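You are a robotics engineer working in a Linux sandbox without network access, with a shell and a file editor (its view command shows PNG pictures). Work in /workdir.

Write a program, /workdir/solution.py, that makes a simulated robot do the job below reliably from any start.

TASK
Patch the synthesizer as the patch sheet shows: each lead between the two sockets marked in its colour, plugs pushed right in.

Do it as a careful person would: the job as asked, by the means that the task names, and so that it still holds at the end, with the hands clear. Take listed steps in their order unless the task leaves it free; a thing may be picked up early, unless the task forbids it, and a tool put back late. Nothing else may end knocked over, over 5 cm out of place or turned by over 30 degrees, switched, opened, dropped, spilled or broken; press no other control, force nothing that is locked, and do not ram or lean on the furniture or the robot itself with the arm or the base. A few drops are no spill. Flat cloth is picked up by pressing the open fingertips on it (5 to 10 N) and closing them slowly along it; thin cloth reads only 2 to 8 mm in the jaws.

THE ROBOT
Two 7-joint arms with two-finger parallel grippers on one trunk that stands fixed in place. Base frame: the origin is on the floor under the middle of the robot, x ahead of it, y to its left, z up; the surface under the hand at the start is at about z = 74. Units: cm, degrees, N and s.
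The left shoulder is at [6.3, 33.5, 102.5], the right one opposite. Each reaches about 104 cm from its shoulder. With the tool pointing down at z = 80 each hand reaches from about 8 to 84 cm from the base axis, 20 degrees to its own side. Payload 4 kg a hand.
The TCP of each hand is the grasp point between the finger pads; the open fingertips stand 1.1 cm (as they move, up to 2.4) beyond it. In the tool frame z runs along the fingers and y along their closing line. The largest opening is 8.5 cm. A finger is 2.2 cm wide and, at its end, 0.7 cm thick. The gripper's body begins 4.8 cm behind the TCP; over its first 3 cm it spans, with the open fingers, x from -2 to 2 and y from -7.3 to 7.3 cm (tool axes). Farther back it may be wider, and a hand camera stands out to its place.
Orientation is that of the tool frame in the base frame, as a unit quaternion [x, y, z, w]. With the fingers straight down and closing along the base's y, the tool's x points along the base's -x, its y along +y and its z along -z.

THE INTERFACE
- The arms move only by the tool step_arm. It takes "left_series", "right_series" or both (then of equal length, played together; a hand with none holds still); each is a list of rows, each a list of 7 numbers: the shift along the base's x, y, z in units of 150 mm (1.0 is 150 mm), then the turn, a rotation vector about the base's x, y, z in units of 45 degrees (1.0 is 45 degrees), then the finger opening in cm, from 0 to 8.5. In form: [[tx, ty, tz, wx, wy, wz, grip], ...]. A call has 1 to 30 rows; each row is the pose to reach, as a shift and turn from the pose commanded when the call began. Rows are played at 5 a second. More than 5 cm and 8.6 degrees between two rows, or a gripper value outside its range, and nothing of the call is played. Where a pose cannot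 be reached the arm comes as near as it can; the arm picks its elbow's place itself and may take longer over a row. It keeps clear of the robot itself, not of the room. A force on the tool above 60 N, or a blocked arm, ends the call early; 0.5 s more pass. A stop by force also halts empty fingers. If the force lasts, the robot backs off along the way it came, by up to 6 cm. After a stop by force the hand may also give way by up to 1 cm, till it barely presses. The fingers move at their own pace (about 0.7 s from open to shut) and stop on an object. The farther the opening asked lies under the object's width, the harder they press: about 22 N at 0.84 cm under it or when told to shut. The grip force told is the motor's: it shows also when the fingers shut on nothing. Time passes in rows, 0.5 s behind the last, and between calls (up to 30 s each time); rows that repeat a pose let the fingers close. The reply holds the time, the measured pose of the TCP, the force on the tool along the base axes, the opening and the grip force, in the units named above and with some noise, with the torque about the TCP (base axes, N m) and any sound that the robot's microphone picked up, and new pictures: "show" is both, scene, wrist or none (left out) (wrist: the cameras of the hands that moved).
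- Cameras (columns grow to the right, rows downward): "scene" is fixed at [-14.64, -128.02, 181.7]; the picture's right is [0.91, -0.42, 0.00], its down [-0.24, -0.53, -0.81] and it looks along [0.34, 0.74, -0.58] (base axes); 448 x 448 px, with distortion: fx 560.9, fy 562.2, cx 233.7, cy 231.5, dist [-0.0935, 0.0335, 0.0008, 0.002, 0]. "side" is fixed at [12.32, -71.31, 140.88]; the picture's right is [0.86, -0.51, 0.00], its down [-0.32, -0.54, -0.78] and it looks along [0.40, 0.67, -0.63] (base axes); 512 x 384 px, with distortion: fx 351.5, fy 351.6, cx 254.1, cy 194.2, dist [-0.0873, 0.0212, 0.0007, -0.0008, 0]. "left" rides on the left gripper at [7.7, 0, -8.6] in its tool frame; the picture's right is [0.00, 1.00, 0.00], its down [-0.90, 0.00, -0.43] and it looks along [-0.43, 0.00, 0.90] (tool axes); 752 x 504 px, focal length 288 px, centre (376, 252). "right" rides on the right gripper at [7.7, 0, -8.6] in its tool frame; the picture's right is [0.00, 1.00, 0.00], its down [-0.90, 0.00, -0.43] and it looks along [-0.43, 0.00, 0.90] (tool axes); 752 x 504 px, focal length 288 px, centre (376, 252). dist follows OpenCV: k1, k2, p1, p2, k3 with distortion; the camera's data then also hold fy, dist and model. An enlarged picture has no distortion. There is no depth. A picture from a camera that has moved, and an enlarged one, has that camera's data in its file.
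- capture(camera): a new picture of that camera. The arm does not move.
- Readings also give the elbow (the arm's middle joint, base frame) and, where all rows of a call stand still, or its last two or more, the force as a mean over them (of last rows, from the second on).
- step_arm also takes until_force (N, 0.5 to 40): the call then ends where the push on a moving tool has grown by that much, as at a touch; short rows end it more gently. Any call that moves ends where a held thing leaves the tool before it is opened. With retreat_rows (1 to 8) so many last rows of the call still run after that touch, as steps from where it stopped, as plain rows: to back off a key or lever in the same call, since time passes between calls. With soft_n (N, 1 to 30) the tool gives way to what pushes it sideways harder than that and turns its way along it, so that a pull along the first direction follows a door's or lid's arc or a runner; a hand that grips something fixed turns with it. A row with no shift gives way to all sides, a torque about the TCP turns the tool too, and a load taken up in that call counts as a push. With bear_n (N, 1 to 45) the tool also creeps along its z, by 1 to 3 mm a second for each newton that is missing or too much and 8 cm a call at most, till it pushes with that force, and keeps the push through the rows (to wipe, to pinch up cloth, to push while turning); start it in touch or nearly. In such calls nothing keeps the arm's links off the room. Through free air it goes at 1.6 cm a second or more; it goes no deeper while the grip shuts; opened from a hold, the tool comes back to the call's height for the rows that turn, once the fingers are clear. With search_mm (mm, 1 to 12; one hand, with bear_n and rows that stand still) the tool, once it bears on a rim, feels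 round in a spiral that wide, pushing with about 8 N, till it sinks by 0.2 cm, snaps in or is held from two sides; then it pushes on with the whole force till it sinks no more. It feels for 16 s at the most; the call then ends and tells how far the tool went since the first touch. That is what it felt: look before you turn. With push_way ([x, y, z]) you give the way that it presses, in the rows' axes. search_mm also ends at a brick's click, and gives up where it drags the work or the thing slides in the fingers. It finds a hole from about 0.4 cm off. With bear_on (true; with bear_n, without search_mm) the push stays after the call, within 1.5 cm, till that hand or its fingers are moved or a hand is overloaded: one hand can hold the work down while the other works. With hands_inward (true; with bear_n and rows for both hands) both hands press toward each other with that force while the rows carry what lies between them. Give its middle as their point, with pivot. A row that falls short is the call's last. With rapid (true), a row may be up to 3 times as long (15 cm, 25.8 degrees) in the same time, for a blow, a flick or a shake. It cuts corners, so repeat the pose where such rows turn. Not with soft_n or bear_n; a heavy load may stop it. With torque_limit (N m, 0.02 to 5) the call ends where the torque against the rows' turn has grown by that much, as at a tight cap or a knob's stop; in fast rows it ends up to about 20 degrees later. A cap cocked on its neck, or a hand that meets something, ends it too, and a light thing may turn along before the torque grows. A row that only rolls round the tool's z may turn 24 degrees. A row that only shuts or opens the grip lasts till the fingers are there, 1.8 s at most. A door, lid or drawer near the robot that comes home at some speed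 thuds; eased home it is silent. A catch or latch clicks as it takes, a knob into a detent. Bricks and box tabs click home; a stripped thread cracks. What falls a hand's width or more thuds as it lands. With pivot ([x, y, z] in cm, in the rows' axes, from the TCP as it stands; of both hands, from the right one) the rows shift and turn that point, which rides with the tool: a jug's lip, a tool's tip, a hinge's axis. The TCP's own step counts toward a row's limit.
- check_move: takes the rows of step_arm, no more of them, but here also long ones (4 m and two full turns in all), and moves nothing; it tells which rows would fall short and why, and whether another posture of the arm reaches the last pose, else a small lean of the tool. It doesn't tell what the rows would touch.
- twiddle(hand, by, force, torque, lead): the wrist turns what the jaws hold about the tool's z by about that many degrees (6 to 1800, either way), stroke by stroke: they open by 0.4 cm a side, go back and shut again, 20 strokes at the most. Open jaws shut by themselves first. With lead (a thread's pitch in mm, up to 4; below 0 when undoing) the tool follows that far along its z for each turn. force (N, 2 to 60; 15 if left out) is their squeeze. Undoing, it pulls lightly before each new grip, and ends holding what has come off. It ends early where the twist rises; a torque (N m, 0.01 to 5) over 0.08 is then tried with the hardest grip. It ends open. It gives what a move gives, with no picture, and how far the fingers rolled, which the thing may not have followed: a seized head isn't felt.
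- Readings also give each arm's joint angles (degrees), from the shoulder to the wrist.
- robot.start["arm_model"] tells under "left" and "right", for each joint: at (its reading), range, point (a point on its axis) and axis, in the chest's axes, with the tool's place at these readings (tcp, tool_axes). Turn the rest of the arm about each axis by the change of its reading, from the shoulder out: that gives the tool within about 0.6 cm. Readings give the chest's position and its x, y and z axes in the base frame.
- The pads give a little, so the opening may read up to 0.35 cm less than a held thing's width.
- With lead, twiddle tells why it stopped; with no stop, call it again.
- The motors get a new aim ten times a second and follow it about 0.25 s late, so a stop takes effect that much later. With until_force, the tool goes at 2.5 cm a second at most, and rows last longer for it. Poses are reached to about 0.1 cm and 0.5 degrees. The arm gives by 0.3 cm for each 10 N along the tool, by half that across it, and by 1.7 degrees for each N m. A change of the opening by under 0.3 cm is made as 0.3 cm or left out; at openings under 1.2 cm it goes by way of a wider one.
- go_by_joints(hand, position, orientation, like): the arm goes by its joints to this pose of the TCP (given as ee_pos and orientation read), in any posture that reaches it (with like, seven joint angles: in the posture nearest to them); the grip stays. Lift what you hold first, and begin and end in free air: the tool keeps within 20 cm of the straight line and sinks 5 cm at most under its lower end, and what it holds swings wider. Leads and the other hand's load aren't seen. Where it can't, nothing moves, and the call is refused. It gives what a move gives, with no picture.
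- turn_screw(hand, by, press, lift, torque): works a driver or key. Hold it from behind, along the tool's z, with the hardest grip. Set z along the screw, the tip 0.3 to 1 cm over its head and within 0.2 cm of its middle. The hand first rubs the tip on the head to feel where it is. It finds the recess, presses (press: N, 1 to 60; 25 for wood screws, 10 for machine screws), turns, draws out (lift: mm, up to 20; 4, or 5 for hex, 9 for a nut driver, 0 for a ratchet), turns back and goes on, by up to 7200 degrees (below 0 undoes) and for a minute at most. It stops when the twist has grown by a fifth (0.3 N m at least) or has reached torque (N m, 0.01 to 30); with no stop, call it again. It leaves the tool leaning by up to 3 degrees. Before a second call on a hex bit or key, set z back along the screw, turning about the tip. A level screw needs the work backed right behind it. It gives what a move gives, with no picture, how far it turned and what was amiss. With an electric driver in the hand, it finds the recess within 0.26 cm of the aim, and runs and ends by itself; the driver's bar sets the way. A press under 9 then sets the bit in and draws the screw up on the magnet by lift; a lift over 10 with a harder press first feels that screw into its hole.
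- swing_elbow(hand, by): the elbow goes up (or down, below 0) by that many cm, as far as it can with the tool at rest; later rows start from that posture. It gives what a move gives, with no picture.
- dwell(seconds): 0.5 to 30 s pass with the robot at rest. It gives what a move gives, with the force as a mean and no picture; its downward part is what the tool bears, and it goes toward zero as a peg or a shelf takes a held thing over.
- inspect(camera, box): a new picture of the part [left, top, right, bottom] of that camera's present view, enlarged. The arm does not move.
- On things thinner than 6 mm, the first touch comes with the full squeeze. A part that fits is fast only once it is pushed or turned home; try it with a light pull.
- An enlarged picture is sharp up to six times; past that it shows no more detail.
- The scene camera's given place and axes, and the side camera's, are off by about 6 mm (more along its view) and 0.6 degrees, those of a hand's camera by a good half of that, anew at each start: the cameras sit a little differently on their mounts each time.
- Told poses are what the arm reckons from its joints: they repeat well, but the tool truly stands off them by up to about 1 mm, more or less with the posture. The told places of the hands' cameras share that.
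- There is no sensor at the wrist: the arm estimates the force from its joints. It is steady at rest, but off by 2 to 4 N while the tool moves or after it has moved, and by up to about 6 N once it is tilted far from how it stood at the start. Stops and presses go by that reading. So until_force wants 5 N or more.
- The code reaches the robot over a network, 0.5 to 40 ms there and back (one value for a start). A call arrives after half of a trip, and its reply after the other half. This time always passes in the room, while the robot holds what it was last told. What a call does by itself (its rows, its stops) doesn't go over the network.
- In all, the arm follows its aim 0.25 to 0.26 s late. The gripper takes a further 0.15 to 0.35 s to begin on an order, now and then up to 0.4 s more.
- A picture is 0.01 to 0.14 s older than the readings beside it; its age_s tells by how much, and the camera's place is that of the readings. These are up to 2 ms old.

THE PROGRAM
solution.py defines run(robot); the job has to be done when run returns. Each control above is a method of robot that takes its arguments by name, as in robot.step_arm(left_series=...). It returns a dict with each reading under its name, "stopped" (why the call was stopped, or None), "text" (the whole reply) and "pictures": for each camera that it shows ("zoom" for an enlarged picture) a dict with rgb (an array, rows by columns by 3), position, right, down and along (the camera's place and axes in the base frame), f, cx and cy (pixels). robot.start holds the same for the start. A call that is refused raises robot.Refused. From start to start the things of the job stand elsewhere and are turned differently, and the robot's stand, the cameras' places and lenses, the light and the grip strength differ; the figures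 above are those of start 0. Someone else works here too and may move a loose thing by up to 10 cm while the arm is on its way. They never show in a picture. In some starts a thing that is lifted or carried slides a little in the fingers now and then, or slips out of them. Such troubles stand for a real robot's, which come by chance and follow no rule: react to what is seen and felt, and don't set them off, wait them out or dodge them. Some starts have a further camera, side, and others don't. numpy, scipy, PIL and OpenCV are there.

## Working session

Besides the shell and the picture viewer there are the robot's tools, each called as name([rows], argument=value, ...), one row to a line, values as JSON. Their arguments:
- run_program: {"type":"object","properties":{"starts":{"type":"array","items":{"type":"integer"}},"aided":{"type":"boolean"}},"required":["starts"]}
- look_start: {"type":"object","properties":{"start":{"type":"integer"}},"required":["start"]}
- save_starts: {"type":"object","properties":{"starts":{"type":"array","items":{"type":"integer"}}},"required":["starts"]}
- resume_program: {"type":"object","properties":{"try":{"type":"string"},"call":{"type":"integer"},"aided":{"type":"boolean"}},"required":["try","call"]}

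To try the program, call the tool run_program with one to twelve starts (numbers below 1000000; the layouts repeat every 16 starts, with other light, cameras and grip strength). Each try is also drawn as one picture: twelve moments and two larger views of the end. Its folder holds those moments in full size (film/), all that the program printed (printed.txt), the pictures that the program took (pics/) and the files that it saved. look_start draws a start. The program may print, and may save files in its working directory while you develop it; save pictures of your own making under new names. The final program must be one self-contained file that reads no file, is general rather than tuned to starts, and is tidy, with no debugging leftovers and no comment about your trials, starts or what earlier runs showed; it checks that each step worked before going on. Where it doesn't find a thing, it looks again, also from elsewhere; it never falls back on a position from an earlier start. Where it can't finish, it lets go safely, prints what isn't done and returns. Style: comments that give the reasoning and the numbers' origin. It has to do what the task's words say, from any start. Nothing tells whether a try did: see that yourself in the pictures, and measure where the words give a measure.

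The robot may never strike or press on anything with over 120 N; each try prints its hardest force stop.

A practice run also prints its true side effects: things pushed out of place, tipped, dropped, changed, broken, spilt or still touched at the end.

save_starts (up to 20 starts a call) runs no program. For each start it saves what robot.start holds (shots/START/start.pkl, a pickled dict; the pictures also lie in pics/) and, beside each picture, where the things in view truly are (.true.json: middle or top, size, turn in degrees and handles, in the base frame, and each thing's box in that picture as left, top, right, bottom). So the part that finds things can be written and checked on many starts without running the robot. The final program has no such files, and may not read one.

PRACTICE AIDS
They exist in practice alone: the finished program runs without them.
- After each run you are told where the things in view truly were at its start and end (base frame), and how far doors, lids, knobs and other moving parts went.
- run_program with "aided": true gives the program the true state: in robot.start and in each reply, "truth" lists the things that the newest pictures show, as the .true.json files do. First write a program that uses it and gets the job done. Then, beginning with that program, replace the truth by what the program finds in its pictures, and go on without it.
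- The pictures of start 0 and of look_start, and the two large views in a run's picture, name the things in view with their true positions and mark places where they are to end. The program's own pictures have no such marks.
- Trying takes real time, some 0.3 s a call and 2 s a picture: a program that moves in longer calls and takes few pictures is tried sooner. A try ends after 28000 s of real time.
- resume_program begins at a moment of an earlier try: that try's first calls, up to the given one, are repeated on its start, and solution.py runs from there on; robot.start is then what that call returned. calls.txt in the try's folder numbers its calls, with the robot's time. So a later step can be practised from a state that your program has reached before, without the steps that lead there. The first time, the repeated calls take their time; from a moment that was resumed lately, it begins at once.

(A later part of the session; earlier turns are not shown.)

run_program(starts=[81,82,83,84,85,86,87,88,89,90,91,92])

```text
start 81: the program ran to its end; ended at 1100 s after 466 calls; force stops 0; side effects: none; picture: runs/052_start81/film.png
truly, at the start (base frame, cm): red patch lead middle [50.2, -30.3, 74.3]; red plug middle [38.8, -30.1, 74.7], turned -104.0 degrees; red plug middle [39.8, -26.2, 74.7], turned 77.0 degrees; yellow patch lead middle [43.7, -9.9, 74.3]; yellow plug middle [32.6, -12.0, 74.7], turned -90.0 degrees; yellow plug middle [32.6, -8.0, 74.7], turned 90.0 degrees; green patch lead middle [49.3, 4.4, 74.3]; green plug middle [39.2, -0.6, 74.7], turned -74.0 degrees; green plug middle [38.1, 3.3, 74.7], turned 106.0 degrees; blue patch lead middle [49.1, -36.9, 74.3]; blue plug middle [37.9, -38.0, 74.7], turned -92.0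 degrees; blue plug middle [38.1, -34.0, 74.7], turned 88.0 degrees; purple patch lead middle [43.7, -16.8, 74.3]; purple plug middle [32.6, -18.8, 74.7], turned -90.0 degrees; purple plug middle [32.6, -14.8, 74.7], turned 90.0 degrees; synthesizer amp knob middle [46.8, 12.1, 80.0], turned to 135.0 degrees (shut 0.0, open 270.0)
truly, at the end (base frame, cm): red patch lead middle [34.4, 26.9, 84.2]; red plug middle [34.2, 37.7, 79.9], turned -178.0 degrees; red plug middle [40.9, 16.9, 79.9], turned -30.0 degrees; yellow patch lead middle [40.8, 32.6, 85.9]; yellow plug middle [40.1, 27.5, 79.9], turned -9.0 degrees; yellow plug middle [34.6, 32.4, 79.9], turned -172.0 degrees; green patch lead middle [33.2, 24.8, 82.7]; green plug middle [34.9, 27.1, 79.9], turned -175.0 degrees; green plug middle [40.5, 22.2, 79.9], turned -9.0 degrees; blue patch lead middle [42.2, 18.4, 85.8]; blue plug middle [41.3, 11.6, 79.9], turned -39.0 degrees; blue plug middle [35.3, 21.9, 79.9], turned -167.0 degrees; purple patch lead middle [31.9, 15.2, 82.5]; purple plug middle [35.7, 16.6, 79.9], turned -178.0 degrees; purple plug middle [36.1, 11.3, 79.9], turned -52.0 degrees; synthesizer envelope knob middle [46.5, 17.3, 80.0], turned to 135.0 degrees (shut 0.0, open 270.0)
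truly, parts that move: synthesizer amp knob turns from 0 (shut) to 270 (open) degrees: 135 at the start, 135 to 135 on the way, 135 at the end; synthesizer filter knob turns from 0 (shut) to 270 (open) degrees: 135 at the start, 135 to 135 on the way, 135 at the end; synthesizer envelope knob turns from 0 (shut) to 270 (open) degrees: 135 at the start, 135 to 135 on the way, 135 at the end; synthesizer tone knob turns from 0 (shut) to 270 (open) degrees: 135 at the start, 135 to 135 on the way, 135 at the end; synthesizer clock knob turns from 0 (shut) to 270 (open) degrees: 135 at the start, 135 to 135 on the way, 135 at the end; synthesizer wobble knob turns from 0 (shut) to 270 (open) degrees: 135 at the start, 135 to 135 on the way, 135 at the end
Done: 5 leads are patched as the sheet shows.

start 82: the program ran to its end; ended at 1051 s after 451 calls; force stops 0; side effects: none; picture: runs/052_start82/film.png
truly, at the start (base frame, cm): red patch lead middle [53.1, -32.1, 74.3]; red plug middle [42.3, -35.4, 74.7], turned -84.0 degrees; red plug middle [41.8, -31.5, 74.7], turned 97.0 degrees; yellow patch lead middle [48.7, -15.0, 74.3]; yellow plug middle [37.6, -17.0, 74.7], turned -90.0 degrees; yellow plug middle [37.6, -13.0, 74.7], turned 90.0 degrees; green patch lead middle [45.5, -7.9, 74.3]; green plug middle [34.4, -10.0, 74.7], turned -90.0 degrees; green plug middle [34.3, -6.0, 74.7], turned 91.0 degrees; blue patch lead middle [49.5, -41.3, 74.3]; blue plug middle [38.5, -43.5, 74.7], turned -89.0 degrees; blue plug middle [38.4, -39.5, 74.7], turned 91.0 degrees; purple patch lead middle [47.2, -23.3, 74.3]; purple plug middle [35.9, -24.3, 74.7], turned -96.0 degrees; purple plug middle [36.3, -20.3, 74.7], turned 85.0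 degrees; synthesizer envelope knob middle [45.4, 10.8, 80.0], turned to 135.0 degrees (shut 0.0, open 270.0)
truly, at the end (base frame, cm): red patch lead middle [36.8, 23.1, 84.5]; red plug middle [38.5, 33.6, 79.9], turned -175.0 degrees; red plug middle [39.9, 11.8, 79.9], turned -54.0 degrees; yellow patch lead middle [35.2, 25.2, 82.9]; yellow plug middle [37.6, 28.3, 79.9], turned -175.0 degrees; yellow plug middle [41.8, 22.2, 79.9], turned -22.0 degrees; green patch lead middle [43.3, 20.8, 85.9]; green plug middle [40.8, 17.0, 79.9], turned -22.0 degrees; green plug middle [36.6, 23.1, 79.9], turned -173.0 degrees; blue patch lead middle [41.5, 13.0, 86.7]; blue plug middle [39.0, 6.6, 79.9], turned -37.0 degrees; blue plug middle [35.7, 17.9, 79.9], turned -174.0 degrees; purple patch lead middle [37.5, 7.4, 88.4]; purple plug middle [33.9, 7.5, 79.9], turned -68.0 degrees; purple plug middle [34.8, 12.7, 79.9], turned -161.0 degrees; synthesizer amp knob middle [44.5, 5.6, 80.0], turned to 135.0 degrees (shut 0.0, open 270.0)
truly, parts that move: synthesizer envelope knob turns from 0 (shut) to 270 (open) degrees: 135 at the start, 135 to 135 on the way, 135 at the end; synthesizer tone knob turns from 0 (shut) to 270 (open) degrees: 135 at the start, 135 to 135 on the way, 135 at the end; synthesizer filter knob turns from 0 (shut) to 270 (open) degrees: 135 at the start, 135 to 135 on the way, 135 at the end; synthesizer clock knob turns from 0 (shut) to 270 (open) degrees: 135 at the start, 135 to 135 on the way, 135 at the end; synthesizer amp knob turns from 0 (shut) to 270 (open) degrees: 135 at the start, 135 to 135 on the way, 135 at the end; synthesizer wobble knob turns from 0 (shut) to 270 (open) degrees: 135 at the start, 135 to 135 on the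 way, 135 at the end
Done: 5 leads are patched as the sheet shows.

start 83: the program ran to its end; ended at 1126 s after 474 calls; force stops 0; side effects: none; picture: runs/052_start83/film.png
truly, at the start (base frame, cm): red patch lead middle [44.5, -25.9, 74.3]; red plug middle [33.7, -29.8, 74.7], turned -84.0 degrees; red plug middle [33.3, -25.9, 74.7], turned 96.0 degrees; yellow patch lead middle [48.7, -5.2, 74.5]; yellow plug middle [37.6, -6.9, 74.7], turned -90.0 degrees; yellow plug middle [37.6, -3.0, 74.7], turned -90.0 degrees; green patch lead middle [58.0, -3.1, 74.3]; green plug middle [46.9, -4.9, 74.7], turned -91.0 degrees; green plug middle [46.9, -1.0, 74.7], turned 90.0 degrees; blue patch lead middle [53.7, -31.4, 74.3]; blue plug middle [42.6, -33.4, 74.7], turned -90.0 degrees; blue plug middle [42.7, -29.7, 74.7], turned 93.0 degrees; purple patch lead middle [48.7, -11.8, 74.3]; purple plug middle [37.6, -13.8, 74.7], turned -90.0 degrees; purple plug middle [37.6, -9.8, 74.7], turned 90.0 degrees; synthesizer amp knob middle [51.7, 17.3, 80.0], turned to 135.0 degrees (shut 0.0, open 270.0)
truly, at the end (base frame, cm): red patch lead middle [40.5, 30.4, 85.3]; red plug middle [44.5, 20.0, 79.9], turned -16.0 degrees; red plug middle [31.6, 37.7, 79.9], turned -168.0 degrees; yellow patch lead middle [32.5, 30.1, 83.5]; yellow plug middle [33.7, 32.8, 79.9], turned -180.0 degrees; yellow plug middle [40.5, 29.8, 79.9], turned 16.0 degrees; green patch lead middle [34.6, 25.1, 83.4]; green plug middle [35.7, 27.9, 79.9], turned -176.0 degrees; green plug middle [42.5, 24.9, 79.9], turned 10.0 degrees; blue patch lead middle [44.5, 20.9, 87.8]; blue plug middle [46.5, 15.1, 79.9], turned -12.0 degrees; blue plug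 middle [37.7, 23.0, 79.9], turned -166.0 degrees; purple patch lead middle [44.0, 15.7, 88.9]; purple plug middle [41.7, 13.2, 79.9], turned -52.0 degrees; purple plug middle [39.7, 18.1, 79.9], turned -168.0 degrees; synthesizer filter knob middle [47.7, 27.1, 80.0], turned to 135.0 degrees (shut 0.0, open 270.0)
truly, parts that move: synthesizer amp knob turns from 0 (shut) to 270 (open) degrees: 135 at the start, 135 to 135 on the way, 135 at the end; synthesizer filter knob turns from 0 (shut) to 270 (open) degrees: 135 at the start, 135 to 135 on the way, 135 at the end; synthesizer tone knob turns from 0 (shut) to 270 (open) degrees: 135 at the start, 135 to 135 on the way, 135 at the end; synthesizer envelope knob turns from 0 (shut) to 270 (open) degrees: 135 at the start, 135 to 135 on the way, 135 at the end; synthesizer clock knob turns from 0 (shut) to 270 (open) degrees: 135 at the start, 135 to 135 on the way, 135 at the end; synthesizer wobble knob turns from 0 (shut) to 270 (open) degrees: 135 at the start, 135 to 135 on the way, 135 at the end
Done: 5 leads are patched as the sheet shows.

start 84: the program ran to its end; ended at 1079 s after 460 calls; force stops 0; side effects: none; picture: runs/052_start84/film.png
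truly, at the start (base frame, cm): red patch lead middle [49.3, -28.0, 74.3]; red plug middle [38.4, -31.1, 74.7], turned -85.0 degrees; red plug middle [38.0, -27.1, 74.7], turned 96.0 degrees; yellow patch lead middle [48.7, -9.9, 74.3]; yellow plug middle [37.6, -12.0, 74.7], turned -90.0 degrees; yellow plug middle [37.6, -8.0, 74.7], turned 90.0 degrees; green patch lead middle [48.7, -0.1, 74.3]; green plug middle [37.5, -1.2, 74.7], turned -95.0 degrees; green plug middle [37.8, 2.7, 74.7], turned 86.0 degrees; blue patch lead middle [53.7, -36.4, 74.3]; blue plug middle [42.6, -38.4, 74.7], turned -90.0 degrees; blue plug middle [42.6, -34.4, 74.7], turned 90.0 degrees; purple patch lead middle [48.4, -16.7, 74.3]; purple plug middle [37.4, -19.0, 74.7], turned -88.0 degrees; purple plug middle [37.2, -15.0, 74.7], turned 92.0 degrees; synthesizer amp knob middle [44.1, 11.0, 80.0], turned to 135.0 degrees (shut 0.0, open 270.0)
truly, at the end (base frame, cm): red patch lead middle [39.3, 29.5, 85.6]; red plug middle [42.9, 39.6, 79.9], turned -179.0 degrees; red plug middle [40.6, 17.9, 79.9], turned -65.0 degrees; yellow patch lead middle [46.9, 31.8, 87.5]; yellow plug middle [44.2, 27.9, 79.9], turned -28.0 degrees; yellow plug middle [41.1, 34.6, 79.9], turned -176.0 degrees; green patch lead middle [36.4, 26.9, 82.8]; green plug middle [39.3, 29.6, 79.9], turned -174.0 degrees; green plug middle [42.4, 22.9, 79.9], turned -30.0 degrees; blue patch lead middle [34.3, 19.7, 83.0]; blue plug middle [37.5, 24.7, 79.9], turned 179.0 degrees; blue plug middle [38.8, 12.9, 79.9], turned -47.0 degrees; purple patch lead middle [31.5, 19.1, 82.3]; purple plug middle [35.7, 19.7, 79.9], turned -175.0 degrees; purple plug middle [33.9, 14.7, 79.9], turned -75.0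 degrees; synthesizer amp knob middle [44.1, 11.0, 80.0], turned to 135.0 degrees (shut 0.0, open 270.0)
truly, parts that move: synthesizer amp knob turns from 0 (shut) to 270 (open) degrees: 135 at the start, 135 to 135 on the way, 135 at the end; synthesizer filter knob turns from 0 (shut) to 270 (open) degrees: 135 at the start, 135 to 135 on the way, 135 at the end; synthesizer envelope knob turns from 0 (shut) to 270 (open) degrees: 135 at the start, 135 to 135 on the way, 135 at the end; synthesizer tone knob turns from 0 (shut) to 270 (open) degrees: 135 at the start, 135 to 135 on the way, 135 at the end; synthesizer clock knob turns from 0 (shut) to 270 (open) degrees: 135 at the start, 135 to 135 on the way, 135 at the end; synthesizer wobble knob turns from 0 (shut) to 270 (open) degrees: 135 at the start, 135 to 135 on the way, 135 at the end
Done: 5 leads are patched as the sheet shows.

start 85: the program ran to its end; ended at 1079 s after 458 calls; force stops 0; side effects: none; picture: runs/052_start85/film.png
truly, at the start (base frame, cm): red patch lead middle [47.5, -20.1, 74.3]; red plug middle [36.1, -20.6, 74.7], turned -100.0 degrees; red plug middle [36.9, -16.7, 74.7], turned 80.0 degrees; yellow patch lead middle [43.7, 0.0, 74.3]; yellow plug middle [32.6, -2.0, 74.7], turned -90.0 degrees; yellow plug middle [32.6, 2.0, 74.7], turned 90.0 degrees; green patch lead middle [51.7, 10.4, 74.3]; green plug middle [41.4, 5.8, 74.7], turned -76.0 degrees; green plug middle [40.4, 9.6, 74.7], turned 104.0 degrees; blue patch lead middle [48.7, -26.8, 74.4]; blue plug middle [37.6, -28.4, 74.7], turned -90.0 degrees; blue plug middle [37.6, -24.4, 74.7], turned 90.0 degrees; purple patch lead middle [43.7, -6.8, 74.3]; purple plug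 middle [32.6, -8.8, 74.7], turned -90.0 degrees; purple plug middle [32.6, -4.8, 74.7], turned 90.0 degrees; synthesizer amp knob middle [47.3, 23.1, 80.0], turned to 135.0 degrees (shut 0.0, open 270.0)
truly, at the end (base frame, cm): red patch lead middle [30.9, 33.2, 85.1]; red plug middle [26.8, 43.0, 79.9], turned -171.0 degrees; red plug middle [40.1, 25.7, 79.9], turned -15.0 degrees; yellow patch lead middle [33.4, 39.8, 86.1]; yellow plug middle [35.8, 35.4, 79.9], turned 9.0 degrees; yellow plug middle [28.9, 38.1, 79.9], turned -171.0 degrees; green patch lead middle [30.0, 31.1, 82.9]; green plug middle [31.0, 33.3, 79.9], turned -175.0 degrees; green plug middle [37.9, 30.5, 79.9], turned 11.0 degrees; blue patch lead middle [33.8, 23.4, 83.0]; blue plug middle [33.2, 28.4, 79.9], turned -171.0 degrees; blue plug middle [42.2, 20.8, 79.9], turned -16.0 degrees; purple patch lead middle [40.0, 21.4, 88.7]; purple plug middle [37.5, 18.7, 79.9], turned -36.0 degrees; purple plug middle [35.3, 23.6, 79.9], turned -170.0 degrees; synthesizer wobble knob middle [38.8, 42.5, 80.0], turned to 135.0 degrees (shut 0.0, open 270.0)
truly, parts that move: synthesizer amp knob turns from 0 (shut) to 270 (open) degrees: 135 at the start, 135 to 135 on the way, 135 at the end; synthesizer filter knob turns from 0 (shut) to 270 (open) degrees: 135 at the start, 135 to 135 on the way, 135 at the end; synthesizer tone knob turns from 0 (shut) to 270 (open) degrees: 135 at the start, 135 to 135 on the way, 135 at the end; synthesizer envelope knob turns from 0 (shut) to 270 (open) degrees: 135 at the start, 135 to 135 on the way, 135 at the end; synthesizer clock knob turns from 0 (shut) to 270 (open) degrees: 135 at the start, 135 to 135 on the way, 135 at the end; synthesizer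 wobble knob turns from 0 (shut) to 270 (open) degrees: 135 at the start, 135 to 135 on the way, 135 at the end
Done: 5 leads are patched as the sheet shows.

start 86: the program ran to its end; ended at 1082 s after 465 calls; force stops 0; side effects: none; picture: runs/052_start86/film.png
truly, at the start (base frame, cm): red patch lead middle [37.5, -26.9, 74.3]; red plug middle [26.9, -30.8, 74.7], turned -80.0 degrees; red plug middle [26.2, -26.9, 74.7], turned 100.0 degrees; yellow patch lead middle [43.7, -10.0, 74.3]; yellow plug middle [32.6, -12.0, 74.7], turned -90.0 degrees; yellow plug middle [32.6, -8.0, 74.7], turned 90.0 degrees; green patch lead middle [49.7, -2.7, 74.3]; green plug middle [38.5, -4.1, 74.7], turned -93.0 degrees; green plug middle [38.7, -0.2, 74.7], turned 88.0 degrees; blue patch lead middle [51.1, -36.4, 74.3]; blue plug middle [39.9, -37.8, 74.7], turned -93.0 degrees; blue plug middle [40.0, -33.9, 74.7], turned 88.0 degrees; purple patch lead middle [44.2, -17.6, 74.3]; purple plug middle [33.0, -19.3, 74.7], turned -92.0 degrees; purple plug middle [33.1, -15.3, 74.7], turned 89.0 degrees; synthesizer amp knob middle [46.9, 7.4, 80.0], turned to 135.0 degrees (shut 0.0, open 270.0)
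truly, at the end (base frame, cm): red patch lead middle [41.8, 23.7, 87.9]; red plug middle [41.9, 13.3, 79.9], turned -53.0 degrees; red plug middle [38.9, 34.9, 79.9], turned -168.0 degrees; yellow patch lead middle [44.8, 29.0, 85.3]; yellow plug middle [43.0, 23.8, 79.9], turned -20.0 degrees; yellow plug middle [38.4, 29.6, 79.9], turned -168.0 degrees; green patch lead middle [35.7, 21.1, 83.0]; green plug middle [37.8, 24.3, 79.9], turned -172.0 degrees; green plug middle [42.5, 18.5, 79.9], turned -22.0 degrees; blue patch lead middle [40.6, 13.2, 88.6]; blue plug middle [41.4, 8.0, 79.9], turned -40.0 degrees; blue plug middle [37.3, 19.1, 79.9], turned -167.0 degrees; purple patch lead middle [32.9, 12.6, 82.3]; purple plug middle [36.7, 13.8, 79.9], turned -174.0 degrees; purple plug middle [36.2, 8.5, 79.9], turned -64.0 degrees; synthesizer filter knob middle [48.0, 17.9, 80.0], turned to 135.0 degrees (shut 0.0, open 270.0)
truly, parts that move: synthesizer amp knob turns from 0 (shut) to 270 (open) degrees: 135 at the start, 135 to 135 on the way, 135 at the end; synthesizer tone knob turns from 0 (shut) to 270 (open) degrees: 135 at the start, 135 to 135 on the way, 135 at the end; synthesizer filter knob turns from 0 (shut) to 270 (open) degrees: 135 at the start, 135 to 135 on the way, 135 at the end; synthesizer envelope knob turns from 0 (shut) to 270 (open) degrees: 135 at the start, 135 to 135 on the way, 135 at the end; synthesizer clock knob turns from 0 (shut) to 270 (open) degrees: 135 at the start, 135 to 135 on the way, 135 at the end; synthesizer wobble knob turns from 0 (shut) to 270 (open) degrees: 135 at the start, 135 to 135 on the way, 135 at the end
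Done: 5 leads are patched as the sheet shows.

start 87: the program ran to its end; ended at 1276 s after 528 calls; force stops 0; side effects: none; picture: runs/052_start87/film.png
truly, at the start (base frame, cm): red patch lead middle [48.8, -18.4, 74.3]; red plug middle [37.7, -20.5, 74.7], turned -90.0 degrees; red plug middle [37.7, -16.5, 74.7], turned 91.0 degrees; yellow patch lead middle [43.7, 0.0, 74.3]; yellow plug middle [32.6, -2.0, 74.7], turned -90.0 degrees; yellow plug middle [32.6, 2.0, 74.7], turned 90.0 degrees; green patch lead middle [53.9, 12.3, 74.4]; green plug middle [43.2, 8.1, 74.7], turned -79.0 degrees; green plug middle [42.5, 12.0, 74.7], turned 101.0 degrees; blue patch lead middle [49.2, -25.7, 74.3]; blue plug middle [38.1, -27.5, 74.7], turned -91.0 degrees; blue plug middle [38.1, -23.6, 74.7], turned 89.0 degrees; purple patch lead middle [45.2, -7.4, 74.3]; purple plug middle [34.1, -9.5, 74.7], turned -90.0 degrees; purple plug middle [34.1, -5.5, 74.7], turned 91.0 degrees; synthesizer amp knob middle [45.3, 21.1, 80.0], turned to 135.0 degrees (shut 0.0, open 270.0)
truly, at the end (base frame, cm): red patch lead middle [37.8, 38.7, 85.7]; red plug middle [39.6, 49.2, 79.9], turned -170.0 degrees; red plug middle [40.7, 27.4, 79.9], turned -58.0 degrees; yellow patch lead middle [36.2, 40.8, 83.0]; yellow plug middle [38.6, 44.0, 79.9], turned -174.0 degrees; yellow plug middle [42.7, 37.8, 79.9], turned -24.0 degrees; green patch lead middle [35.3, 33.5, 82.3]; green plug middle [37.6, 38.8, 79.9], turned -158.0 degrees; green plug middle [41.7, 32.6, 79.9], turned 29.0 degrees; blue patch lead middle [34.3, 28.2, 83.0]; blue plug middle [36.6, 33.6, 79.9], turned -169.0 degrees; blue plug middle [39.8, 22.2, 79.9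], turned -48.0 degrees; purple patch lead middle [31.6, 27.3, 82.3]; purple plug middle [35.6, 28.4, 79.9], turned -174.0 degrees; purple plug middle [34.7, 23.2, 79.9], turned -68.0 degrees; synthesizer tone knob middle [48.2, 36.8, 80.0], turned to 135.0 degrees (shut 0.0, open 270.0)
truly, parts that move: synthesizer amp knob turns from 0 (shut) to 270 (open) degrees: 135 at the start, 135 to 135 on the way, 135 at the end; synthesizer filter knob turns from 0 (shut) to 270 (open) degrees: 135 at the start, 135 to 135 on the way, 135 at the end; synthesizer envelope knob turns from 0 (shut) to 270 (open) degrees: 135 at the start, 135 to 135 on the way, 135 at the end; synthesizer tone knob turns from 0 (shut) to 270 (open) degrees: 135 at the start, 135 to 135 on the way, 135 at the end; synthesizer clock knob turns from 0 (shut) to 270 (open) degrees: 135 at the start, 135 to 135 on the way, 135 at the end; synthesizer wobble knob turns from 0 (shut) to 270 (open) degrees: 135 at the start, 135 to 135 on the way, 135 at the end
Done: 5 leads are patched as the sheet shows.

start 88: the program ran to its end; ended at 1180 s after 501 calls; force stops 0; side effects: none; picture: runs/052_start88/film.png
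truly, at the start (base frame, cm): red patch lead middle [54.0, -32.2, 74.3]; red plug middle [43.0, -29.8, 74.7], turned -117.0 degrees; red plug middle [44.5, -26.1, 74.7], turned 68.0 degrees; yellow patch lead middle [43.7, -10.0, 74.3]; yellow plug middle [32.6, -12.0, 74.7], turned -90.0 degrees; yellow plug middle [32.6, -8.0, 74.7], turned 90.0 degrees; green patch lead middle [40.5, 4.2, 74.3]; green plug middle [31.8, -3.1, 74.7], turned -58.0 degrees; green plug middle [29.8, 0.2, 74.7], turned 122.0 degrees; blue patch lead middle [40.4, -32.3, 74.3]; blue plug middle [31.2, -38.8, 74.7], turned -65.0 degrees; blue plug middle [29.5, -35.2, 74.7], turned 116.0 degrees; purple patch lead middle [44.4, -17.8, 74.3]; purple plug middle [33.2, -19.4, 74.7], turned -93.0 degrees; purple plug middle [33.4, -15.4, 74.7], turned 88.0 degrees; synthesizer amp knob middle [48.5, 12.8, 80.1], turned to 135.0 degrees (shut 0.0, open 270.0)
truly, at the end (base frame, cm): red patch lead middle [37.2, 25.9, 88.3]; red plug middle [41.7, 16.4, 79.9], turned -35.0 degrees; red plug middle [31.0, 35.5, 79.9], turned -162.0 degrees; yellow patch lead middle [31.1, 27.4, 83.2]; yellow plug middle [32.4, 30.4, 79.9], turned -172.0 degrees; yellow plug middle [38.8, 26.6, 79.9], turned 2.0 degrees; green patch lead middle [39.5, 25.4, 88.8]; green plug middle [40.3, 21.5, 79.9], turned 9.0 degrees; green plug middle [33.8, 25.3, 79.9], turned -86.0 degrees; blue patch lead middle [35.5, 14.5, 83.3]; blue plug middle [35.2, 20.1, 79.9], turned -171.0 degrees; blue plug middle [43.1, 11.3, 79.9], turned -20.0 degrees; purple patch lead middle [40.6, 11.9, 89.0]; purple plug middle [38.1, 9.9, 79.9], turned -49.0 degrees; purple plug middle [36.7, 15.0, 79.9], turned -167.0 degrees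; synthesizer envelope knob middle [47.1, 17.9, 80.0], turned to 135.0 degrees (shut 0.0, open 270.0)
truly, parts that move: synthesizer amp knob turns from 0 (shut) to 270 (open) degrees: 135 at the start, 135 to 135 on the way, 135 at the end; synthesizer filter knob turns from 0 (shut) to 270 (open) degrees: 135 at the start, 135 to 135 on the way, 135 at the end; synthesizer envelope knob turns from 0 (shut) to 270 (open) degrees: 135 at the start, 135 to 135 on the way, 135 at the end; synthesizer tone knob turns from 0 (shut) to 270 (open) degrees: 135 at the start, 135 to 135 on the way, 135 at the end; synthesizer clock knob turns from 0 (shut) to 270 (open) degrees: 135 at the start, 135 to 135 on the way, 135 at the end; synthesizer wobble knob turns from 0 (shut) to 270 (open) degrees: 135 at the start, 135 to 135 on the way, 135 at the end
Setback: green hand_over_first: the lead is caught on something.
Setback: green hand_over_first: a move was stopped: stopped in row 7 (right hand): the held thing left the tool; the commanded pose is now the measured one.
Setback: green hand_over_first: the lead is caught on something.
Setback: green start_afresh: the lead is caught on something.
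Setback: green hand_over_first: the lead is caught on something.
Setback: green hand_over_first: the lead is caught on something.
Done: 5 leads are patched as the sheet shows.

start 89: the program ran to its end; ended at 1187 s after 503 calls; force stops 0; side effects: none; picture: runs/052_start89/film.png
truly, at the start (base frame, cm): red patch lead middle [50.5, -33.8, 74.3]; red plug middle [39.4, -35.7, 74.7], turned -91.0 degrees; red plug middle [39.4, -31.7, 74.7], turned 90.0 degrees; yellow patch lead middle [48.7, -14.9, 74.3]; yellow plug middle [37.6, -17.0, 74.7], turned -90.0 degrees; yellow plug middle [37.6, -13.0, 74.7], turned 90.0 degrees; green patch lead middle [60.7, -4.7, 74.3]; green plug middle [49.9, -7.9, 74.7], turned -83.0 degrees; green plug middle [49.4, -4.0, 74.7], turned 98.0 degrees; blue patch lead middle [53.7, -41.4, 74.3]; blue plug middle [42.6, -43.4, 74.7], turned -90.0 degrees; blue plug middle [42.6, -39.4, 74.7], turned 90.0 degrees; purple patch lead middle [48.7, -21.8, 74.3]; purple plug middle [37.6, -23.8, 74.7], turned -90.0 degrees; purple plug middle [37.6, -19.8, 74.7], turned 90.0 degrees; synthesizer amp knob middle [52.4, 8.9, 80.0], turned to 135.0 degrees (shut 0.0, open 270.0)
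truly, at the end (base frame, cm): red patch lead middle [37.3, 20.9, 85.0]; red plug middle [34.1, 31.0, 79.9], turned -180.0 degrees; red plug middle [45.4, 12.3, 79.9], turned -24.0 degrees; yellow patch lead middle [34.3, 23.0, 83.5]; yellow plug middle [35.7, 25.9, 79.9], turned -177.0 degrees; yellow plug middle [42.2, 22.4, 79.9], turned 12.0 degrees; green patch lead middle [36.0, 18.5, 82.8]; green plug middle [37.3, 20.9, 79.9], turned -174.0 degrees; green plug middle [43.8, 17.4, 79.9], turned 0.0 degrees; blue patch lead middle [45.8, 13.8, 87.3]; blue plug middle [47.0, 7.3, 79.9], turned -5.0 degrees; blue plug middle [38.9, 15.8, 79.9], turned -171.0 degrees; purple patch lead middle [37.1, 8.9, 82.6]; purple plug middle [40.5, 10.8, 79.9], turned -170.0 degrees; purple plug middle [42.0, 5.7, 79.9], turned -45.0 degrees; synthesizer filter knob middle [49.2, 19.1, 80.0], turned to 135.0 degrees (shut 0.0, open 270.0)
truly, parts that move: synthesizer amp knob turns from 0 (shut) to 270 (open) degrees: 135 at the start, 135 to 135 on the way, 135 at the end; synthesizer tone knob turns from 0 (shut) to 270 (open) degrees: 135 at the start, 135 to 135 on the way, 135 at the end; synthesizer filter knob turns from 0 (shut) to 270 (open) degrees: 135 at the start, 135 to 135 on the way, 135 at the end; synthesizer envelope knob turns from 0 (shut) to 270 (open) degrees: 135 at the start, 135 to 135 on the way, 135 at the end; synthesizer clock knob turns from 0 (shut) to 270 (open) degrees: 135 at the start, 135 to 135 on the way, 135 at the end; synthesizer wobble knob turns from 0 (shut) to 270 (open) degrees: 135 at the start, 135 to 135 on the way, 135 at the end
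Done: 5 leads are patched as the sheet shows.

start 90: the program ran to its end; ended at 1106 s after 462 calls; force stops 0; side effects: none; picture: runs/052_start90/film.png
truly, at the start (base frame, cm): red patch lead middle [44.4, -18.1, 74.3]; red plug middle [33.3, -20.5, 74.7], turned -90.0 degrees; red plug middle [33.3, -16.5, 74.7], turned 91.0 degrees; yellow patch lead middle [43.7, -0.2, 74.3]; yellow plug middle [32.6, -2.0, 74.7], turned -90.0 degrees; yellow plug middle [32.6, 2.0, 74.7], turned 90.0 degrees; green patch lead middle [45.8, 6.2, 74.4]; green plug middle [34.5, 5.4, 74.7], turned -98.0 degrees; green plug middle [35.0, 9.3, 74.7], turned 82.0 degrees; blue patch lead middle [49.2, -24.0, 74.4]; blue plug middle [38.9, -28.6, 74.7], turned -75.0 degrees; blue plug middle [37.9, -24.7, 74.7], turned 105.0 degrees; purple patch lead middle [43.7, -6.9, 74.3]; purple plug middle [32.6, -8.8, 74.7], turned -90.0 degrees; purple plug middle [32.6, -4.8, 74.7], turned 90.0 degrees; synthesizer envelope knob middle [48.5, 25.1, 80.0], turned to 135.0 degrees (shut 0.0, open 270.0)
truly, at the end (base frame, cm): red patch lead middle [41.4, 35.2, 85.7]; red plug middle [43.0, 24.2, 79.9], turned -37.0 degrees; red plug middle [34.4, 44.2, 79.9], turned -163.0 degrees; yellow patch lead middle [33.8, 35.8, 83.0]; yellow plug middle [35.2, 39.0, 79.9], turned -172.0 degrees; yellow plug middle [41.2, 34.6, 79.9], turned -4.0 degrees; green patch lead middle [34.7, 30.5, 83.0]; green plug middle [36.1, 33.7, 79.9], turned -173.0 degrees; green plug middle [42.1, 29.4, 79.9], turned 3.0 degrees; blue patch lead middle [43.3, 25.1, 87.7]; blue plug middle [43.9, 18.9, 79.9], turned -34.0 degrees; blue plug middle [37.0, 28.5, 79.9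], turned -164.0 degrees; purple patch lead middle [34.3, 21.7, 82.5]; purple plug middle [37.9, 23.3, 79.9], turned -174.0 degrees; purple plug middle [38.8, 18.1, 79.9], turned -47.0 degrees; synthesizer envelope knob middle [48.6, 25.1, 80.0], turned to 135.0 degrees (shut 0.0, open 270.0)
truly, parts that move: synthesizer envelope knob turns from 0 (shut) to 270 (open) degrees: 135 at the start, 135 to 135 on the way, 135 at the end; synthesizer filter knob turns from 0 (shut) to 270 (open) degrees: 135 at the start, 135 to 135 on the way, 135 at the end; synthesizer tone knob turns from 0 (shut) to 270 (open) degrees: 135 at the start, 135 to 135 on the way, 135 at the end; synthesizer clock knob turns from 0 (shut) to 270 (open) degrees: 135 at the start, 135 to 135 on the way, 135 at the end; synthesizer amp knob turns from 0 (shut) to 270 (open) degrees: 135 at the start, 135 to 135 on the way, 135 at the end; synthesizer wobble knob turns from 0 (shut) to 270 (open) degrees: 135 at the start, 135 to 135 on the way, 135 at the end
Done: 5 leads are patched as the sheet shows.

start 91: the program ran to its end; ended at 1560 s after 664 calls; force stops 0; side effects: none; picture: runs/052_start91/film.png
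truly, at the start (base frame, cm): red patch lead middle [60.8, -34.8, 74.3]; red plug middle [49.5, -35.7, 74.7], turned -97.0 degrees; red plug middle [50.0, -31.8, 74.7], turned 83.0 degrees; yellow patch lead middle [58.7, -15.0, 74.3]; yellow plug middle [47.6, -17.0, 74.7], turned -90.0 degrees; yellow plug middle [47.6, -13.0, 74.7], turned 90.0 degrees; green patch lead middle [71.1, -10.5, 74.5]; green plug middle [60.0, -10.4, 74.7], turned -96.0 degrees; green plug middle [60.4, -6.5, 74.7], turned 84.0 degrees; blue patch lead middle [63.7, -41.6, 74.4]; blue plug middle [52.6, -43.4, 74.7], turned -90.0 degrees; blue plug middle [52.6, -39.4, 74.7], turned 90.0 degrees; purple patch lead middle [60.5, -22.9, 74.3]; purple plug middle [49.3, -24.2, 74.7], turned -94.0 degrees; purple plug middle [49.5, -20.2, 74.7], turned 87.0 degrees; synthesizer envelope knob middle [58.3, 9.0, 80.0], turned to 135.0 degrees (shut 0.0, open 270.0)
truly, at the end (base frame, cm): red patch lead middle [52.5, 19.5, 87.6]; red plug middle [52.7, 9.1, 79.9], turned -40.0 degrees; red plug middle [47.8, 30.3, 79.9], turned -165.0 degrees; yellow patch lead middle [45.8, 21.7, 83.0]; yellow plug middle [47.7, 25.0, 79.9], turned -172.0 degrees; yellow plug middle [52.8, 19.6, 79.9], turned -12.0 degrees; green patch lead middle [53.1, 13.5, 82.4]; green plug middle [52.8, 14.3, 79.9], turned 148.0 degrees; green plug middle [47.7, 19.7, 79.9], turned -23.0 degrees; blue patch lead middle [53.1, 9.9, 85.8]; blue plug middle [52.6, 3.7, 79.9], turned -33.0 degrees; blue plug middle [47.6, 14.4, 79.9], turned -177.0 degrees; purple patch lead middle [50.9, 4.5, 88.6]; purple plug middle [47.4, 3.8, 79.9], turned -61.0 degrees; purple plug middle [47.5, 9.1, 79.9], turned -159.0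 degrees; synthesizer envelope knob middle [58.3, 9.0, 80.0], turned to 135.0 degrees (shut 0.0, open 270.0)
truly, parts that move: synthesizer envelope knob turns from 0 (shut) to 270 (open) degrees: 135 at the start, 135 to 135 on the way, 135 at the end; synthesizer tone knob turns from 0 (shut) to 270 (open) degrees: 135 at the start, 135 to 135 on the way, 135 at the end; synthesizer filter knob turns from 0 (shut) to 270 (open) degrees: 135 at the start, 135 to 135 on the way, 135 at the end; synthesizer clock knob turns from 0 (shut) to 270 (open) degrees: 135 at the start, 135 to 135 on the way, 135 at the end; synthesizer amp knob turns from 0 (shut) to 270 (open) degrees: 135 at the start, 135 to 135 on the way, 135 at the end; synthesizer wobble knob turns from 0 (shut) to 270 (open) degrees: 135 at the start, 135 to 135 on the way, 135 at the end
Setback: green catch: the free plug hangs askew.
Setback: green catch: the free plug hangs askew.
Setback: green catch: the free plug was not seen hanging.
Setback: green start_afresh: a hand fell short of its pose.
Done: 5 leads are patched as the sheet shows.

start 92: the program ran to its end; ended at 1236 s after 524 calls; force stops 0; side effects: none; picture: runs/052_start92/film.png
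truly, at the start (base frame, cm): red patch lead middle [43.3, -32.6, 74.3]; red plug middle [33.5, -38.3, 74.7], turned -70.0 degrees; red plug middle [32.2, -34.5, 74.7], turned 110.0 degrees; yellow patch lead middle [48.7, -15.0, 74.4]; yellow plug middle [37.6, -17.0, 74.7], turned -90.0 degrees; yellow plug middle [37.6, -13.0, 74.7], turned 90.0 degrees; green patch lead middle [49.2, -10.3, 74.4]; green plug middle [38.1, -7.8, 74.7], turned -113.0 degrees; green plug middle [39.6, -4.2, 74.7], turned -114.0 degrees; blue patch lead middle [58.8, -40.2, 74.3]; blue plug middle [47.7, -42.2, 74.7], turned -90.0 degrees; blue plug middle [47.7, -38.2, 74.7], turned 90.0 degrees; purple patch lead middle [53.0, -21.3, 74.4]; purple plug middle [42.1, -24.2, 74.7], turned -85.0 degrees; purple plug middle [41.8, -20.2, 74.7], turned 95.0 degrees; synthesizer amp knob middle [46.0, 3.9, 80.0], turned to 135.0 degrees (shut 0.0, open 270.0)
truly, at the end (base frame, cm): red patch lead middle [35.9, 20.2, 84.7]; red plug middle [36.1, 30.7, 79.9], turned -170.0 degrees; red plug middle [40.6, 9.4, 79.9], turned -48.0 degrees; yellow patch lead middle [33.8, 22.4, 82.9]; yellow plug middle [36.0, 25.5, 79.9], turned 178.0 degrees; yellow plug middle [41.0, 20.0, 79.9], turned -9.0 degrees; green patch lead middle [41.6, 17.2, 82.7]; green plug middle [35.8, 20.2, 79.9], turned -50.0 degrees; green plug middle [40.8, 14.7, 79.9], turned -106.0 degrees; blue patch lead middle [34.1, 9.4, 83.0]; blue plug middle [35.6, 14.9, 79.9], turned -171.0 degrees; blue plug middle [40.4, 4.1, 79.9], turned -38.0 degrees; purple patch lead middle [31.6, 8.1, 82.3]; purple plug middle [35.4, 9.6, 79.9], turned -170.0 degrees; purple plug middle [35.2, 4.3, 79.9], turned -65.0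 degrees; synthesizer wobble knob middle [46.7, 25.1, 80.0], turned to 135.0 degrees (shut 0.0, open 270.0)
truly, parts that move: synthesizer amp knob turns from 0 (shut) to 270 (open) degrees: 135 at the start, 135 to 135 on the way, 135 at the end; synthesizer tone knob turns from 0 (shut) to 270 (open) degrees: 135 at the start, 135 to 135 on the way, 135 at the end; synthesizer filter knob turns from 0 (shut) to 270 (open) degrees: 135 at the start, 135 to 135.1 on the way, 135.1 at the end; synthesizer envelope knob turns from 0 (shut) to 270 (open) degrees: 135 at the start, 135 to 135 on the way, 135 at the end; synthesizer clock knob turns from 0 (shut) to 270 (open) degrees: 135 at the start, 135 to 135 on the way, 135 at the end; synthesizer wobble knob turns from 0 (shut) to 270 (open) degrees: 135 at the start, 135 to 135 on the way, 135 at the end
Setback: green pick: the plug was not seen again from close by.
Setback: green pick: the fingers came down on something.
Setback: green pick: the fingers came down on something.
Done: 5 leads are patched as the sheet shows.
```

```bash
cd /workdir/dev; cat > grid.py <<'EOF'
import numpy as np,itertools,sys
WANT={'r':[(0,0),(4,1)],'y':[(1,0),(2,1)],'g':[(2,0),(3,1)],'b':[(3,0),(5,1)],'p':[(4,0),(5,0)]}
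def check(name,txt):
    v=np.array(txt.split(),float).reshape(5,2,2); best=9e9
    G=np.array([[(r*5.2,-c*5.3) for c,r in WANT[k]] for k in 'rygbp']).reshape(10,2)
    for fl in itertools.product((0,1),repeat=5):
        P=np.array([p[::-1] if f else p for p,f in zip(v,fl)]).reshape(10,2)
        a,b=G-G.mean(0),P-P.mean(0); t=np.arctan2((a[:,0]*b[:,1]-a[:,1]*b[:,0]).sum(),(a*b).sum())
        R=np.array([[np.cos(t),-np.sin(t)],[np.sin(t),np.cos(t)]]); e=np.linalg.norm(a@R.T-b,axis=1).max()
        if abs(t)<1.2: best=min(best,e)
    print(name,'worst plug off its socket: %.2f cm'%best)
for l in sys.stdin:
    if l.strip(): n,t=l.split(':'); check(n,t)
EOF
python3 grid.py <<'EOF'
81: 34.2 37.7 40.9 16.9 40.1 27.5 34.6 32.4 34.9 27.1 40.5 22.2 41.3 11.6 35.3 21.9 35.7 16.6 36.1 11.3
82: 38.5 33.6 39.9 11.8 37.6 28.3 41.8 22.2 40.8 17.0 36.6 23.1 39.0 6.6 35.7 17.9 33.9 7.5 34.8 12.7
83: 44.5 20.0 31.6 37.7 33.7 32.8 40.5 29.8 35.7 27.9 42.5 24.9 46.5 15.1 37.7 23.0 41.7 13.2 39.7 18.1
84: 42.9 39.6 40.6 17.9 44.2 27.9 41.1 34.6 39.3 29.6 42.4 22.9 37.5 24.7 38.8 12.9 35.7 19.7 33.9 14.7
85: 26.8 43.0 40.1 25.7 35.8 35.4 28.9 38.1 31.0 33.3 37.9 30.5 33.2 28.4 42.2 20.8 37.5 18.7 35.3 23.6
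86: 41.9 13.3 38.9 34.9 43.0 23.8 38.4 29.6 37.8 24.3 42.5 18.5 41.4 8.0 37.3 19.1 36.7 13.8 36.2 8.5
87: 39.6 49.2 40.7 27.4 38.6 44.0 42.7 37.8 37.6 38.8 41.7 32.6 36.6 33.6 39.8 22.2 35.6 28.4 34.7 23.2
88: 41.7 16.4 31.0 35.5 32.4 30.4 38.8 26.6 40.3 21.5 33.8 25.3 35.2 20.1 43.1 11.3 38.1 9.9 36.7 15.0
89: 34.1 31.0 45.4 12.3 35.7 25.9 42.2 22.4 37.3 20.9 43.8 17.4 47.0 7.3 38.9 15.8 40.5 10.8 42.0 5.7
90: 43.0 24.2 34.4 44.2 35.2 39.0 41.2 34.6 36.1 33.7 42.1 29.4 43.9 18.9 37.0 28.5 37.9 23.3 38.8 18.1
91: 52.7 9.1 47.8 30.3 47.7 25.0 52.8 19.6 52.8 14.3 47.7 19.7 52.6 3.7 47.6 14.4 47.4 3.8 47.5 9.1
92: 36.1 30.7 40.6 9.4 36.0 25.5 41.0 20.0 35.8 20.2 40.8 14.7 35.6 14.9 40.4 4.1 35.4 9.6 35.2 4.3
EOF
ls ../runs/052_start91/film ../runs/052_start91/pics | head -30; cat ut.py
```

```text
81 worst plug off its socket: 0.06 cm
82 worst plug off its socket: 0.06 cm
83 worst plug off its socket: 0.07 cm
84 worst plug off its socket: 0.04 cm
85 worst plug off its socket: 0.05 cm
86 worst plug off its socket: 0.05 cm
87 worst plug off its socket: 0.06 cm
88 worst plug off its socket: 0.07 cm
89 worst plug off its socket: 0.06 cm
90 worst plug off its socket: 0.06 cm
91 worst plug off its socket: 0.07 cm
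92 worst plug off its socket: 0.09 cm
../runs/052_start91/film:
00_0s.png
01_37s.png
02_88s.png
03_150s.png
04_245s.png
05_350s.png
06_562s.png
07_771s.png
08_952s.png
09_1117s.png
10_1386s.png
11_1560s.png

../runs/052_start91/pics:
000_left.json
000_left.png
000_right.json
000_right.png
000_scene.json
000_scene.png
000_side.json
000_side.png
010_left.json
010_left.png
013_left.json
013_left.png
028_left.json
028_left.png
030_left.json
import pickle,cv2,numpy as np,json,glob,os
np.set_printoptions(precision=2, suppress=True, linewidth=160)
def L(p): return pickle.load(open(p,'rb'))
def ray(pic,u,v):
    d=pic['along']+pic['right']*(u-pic['cx'])/pic['f']+pic['down']*(v-pic['cy'])/pic['f']; return d/np.linalg.norm(d)
def onz(pic,u,v,z):
    d=ray(pic,u,v); return pic['position']+d*(z-pic['position'][2])/d[2]
def proj(pic,P):
    d=np.asarray(P,float)-pic['position']; z=d@pic['along']
    return np.stack([pic['cx']+pic['f']*(d@pic['right'])/z,pic['cy']+pic['f']*(d@pic['down'])/z],-1)
def tri(obs):
    A=np.zeros((3,3));b=np.zeros(3)
    for pic,u,v in obs:
        d=ray(pic,u,v);M=np.eye(3)-np.outer(d,d);A+=M;b+=M@pic['position']
    return np.linalg.solve(A,b)
def loadpic(path):
    p=json.load(open(path[:-4]+'.json'))
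    for k in ('position','right','down','along'): p[k]=np.array(p[k])
    p['rgb']=cv2.imread(path)[:,:,::-1].copy(); return p
def mont(ims,cols=2,w=752,h=504,out='/workdir/tmp/v.png',labels=None):
    cs=[]
    for i,im in enumerate(ims):
        if isinstance(im,str): im=cv2.imread(im) if im.endswith('png') else L(im)['pic']['rgb'][:,:,::-1]
        c=np.zeros((h,w,3),np.uint8); s=min(h/im.shape[0],w/im.shape[1]); im=cv2.resize(im,None,fx=s,fy=s,interpolation=cv2.INTER_AREA if s<1 else cv2.INTER_LINEAR)[:h,:w]; c[:im.shape[0],:im.shape[1]]=im
        cv2.putText(c,str(labels[i] if labels else i),(4,18),0,.6,(0,255,255),2); cs.append(c)
    while len(cs)%cols: cs.append(np.zeros((h,w,3),np.uint8))
    cv2.imwrite(out,np.vstack([np.hstack(cs[i:i+cols]) for i in range(0,len(cs),cols)]))
def overlay(G,view,colour,plugs,scale=6,half=None):
    p0=plugs[0]; c=view.project(p0.at(3.9)); d=np.linalg.norm(p0.middle()-view.position); h=half or int(4.6*view.f/d)
    us=np.arange(-h,h,2*h/420)+c[0]; vs=np.arange(-h,h,2*h/420)+c[1]; U,V=np.meshgrid(us,vs)
    im=cv2.remap(view.rgb[:,:,::-1].copy(),U.astype(np.float32),V.astype(np.float32),cv2.INTER_LINEAR)
    for q in G['edge_pixels'](view,colour,p0.middle(),3.6):
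        cv2.circle(im,tuple(((q-c+h)*420/2/h).round().astype(int).tolist()),0,(255,255,255),-1)
    for p,col in zip(plugs,[(0,0,0),(255,255,0),(0,128,255)]):
        g=G['outline_gap'](view,p,np.c_[U.ravel(),V.ravel()]).reshape(U.shape)<0
        im[cv2.morphologyEx(g.astype(np.uint8),cv2.MORPH_GRADIENT,np.ones((2,2),np.uint8))>0]=col
        cv2.circle(im,tuple(((view.project(p.at(.32))-c+h)*420/2/h).round().astype(int).tolist()),int(.32*view.f/np.linalg.norm(p.tip-view.position)*210/h),col,1)
    return im
def runpics(prefix):
    run=sorted(glob.glob('/workdir/runs/%s*'%prefix))[-1]
    f=sorted([x for x in glob.glob(run+'/pics/*.png') if not os.path.basename(x).startswith('000_')],key=lambda x:int(os.path.basename(x).split('_')[0]))
    lines=[l for l in open(run+'/log.txt') if ' PIC ' in l]
    if len(f)!=len(lines): print('count mismatch',len(f),len(lines))
    return {int(l.split()[0][1:]):(x,l.strip()) for l,x in zip(lines,f)}
def code(parts=('p1_geom','p2_panel','p3_plug','p4_sheet')):
    G={}
    exec(''.join(open('/workdir/dev/%s.py'%p).read() for p in parts),G); return G
def mounts(prefix):
    run=sorted(glob.glob('/workdir/runs/%s*'%prefix))[-1]; m={}
    import re
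    for l in open(run+'/log.txt'):
        if l.startswith('  mount'):
            a=re.findall(r'\[([^\]]*)\]',l); m[l.split()[1]]=np.array(eval('['+a[0]+']'))
            if l.split()[1]=='left': m['origin']=np.array([float(x) for x in a[1].split()]); m['yaw']=float(l.split(']')[-1].split()[0])
    return m
```

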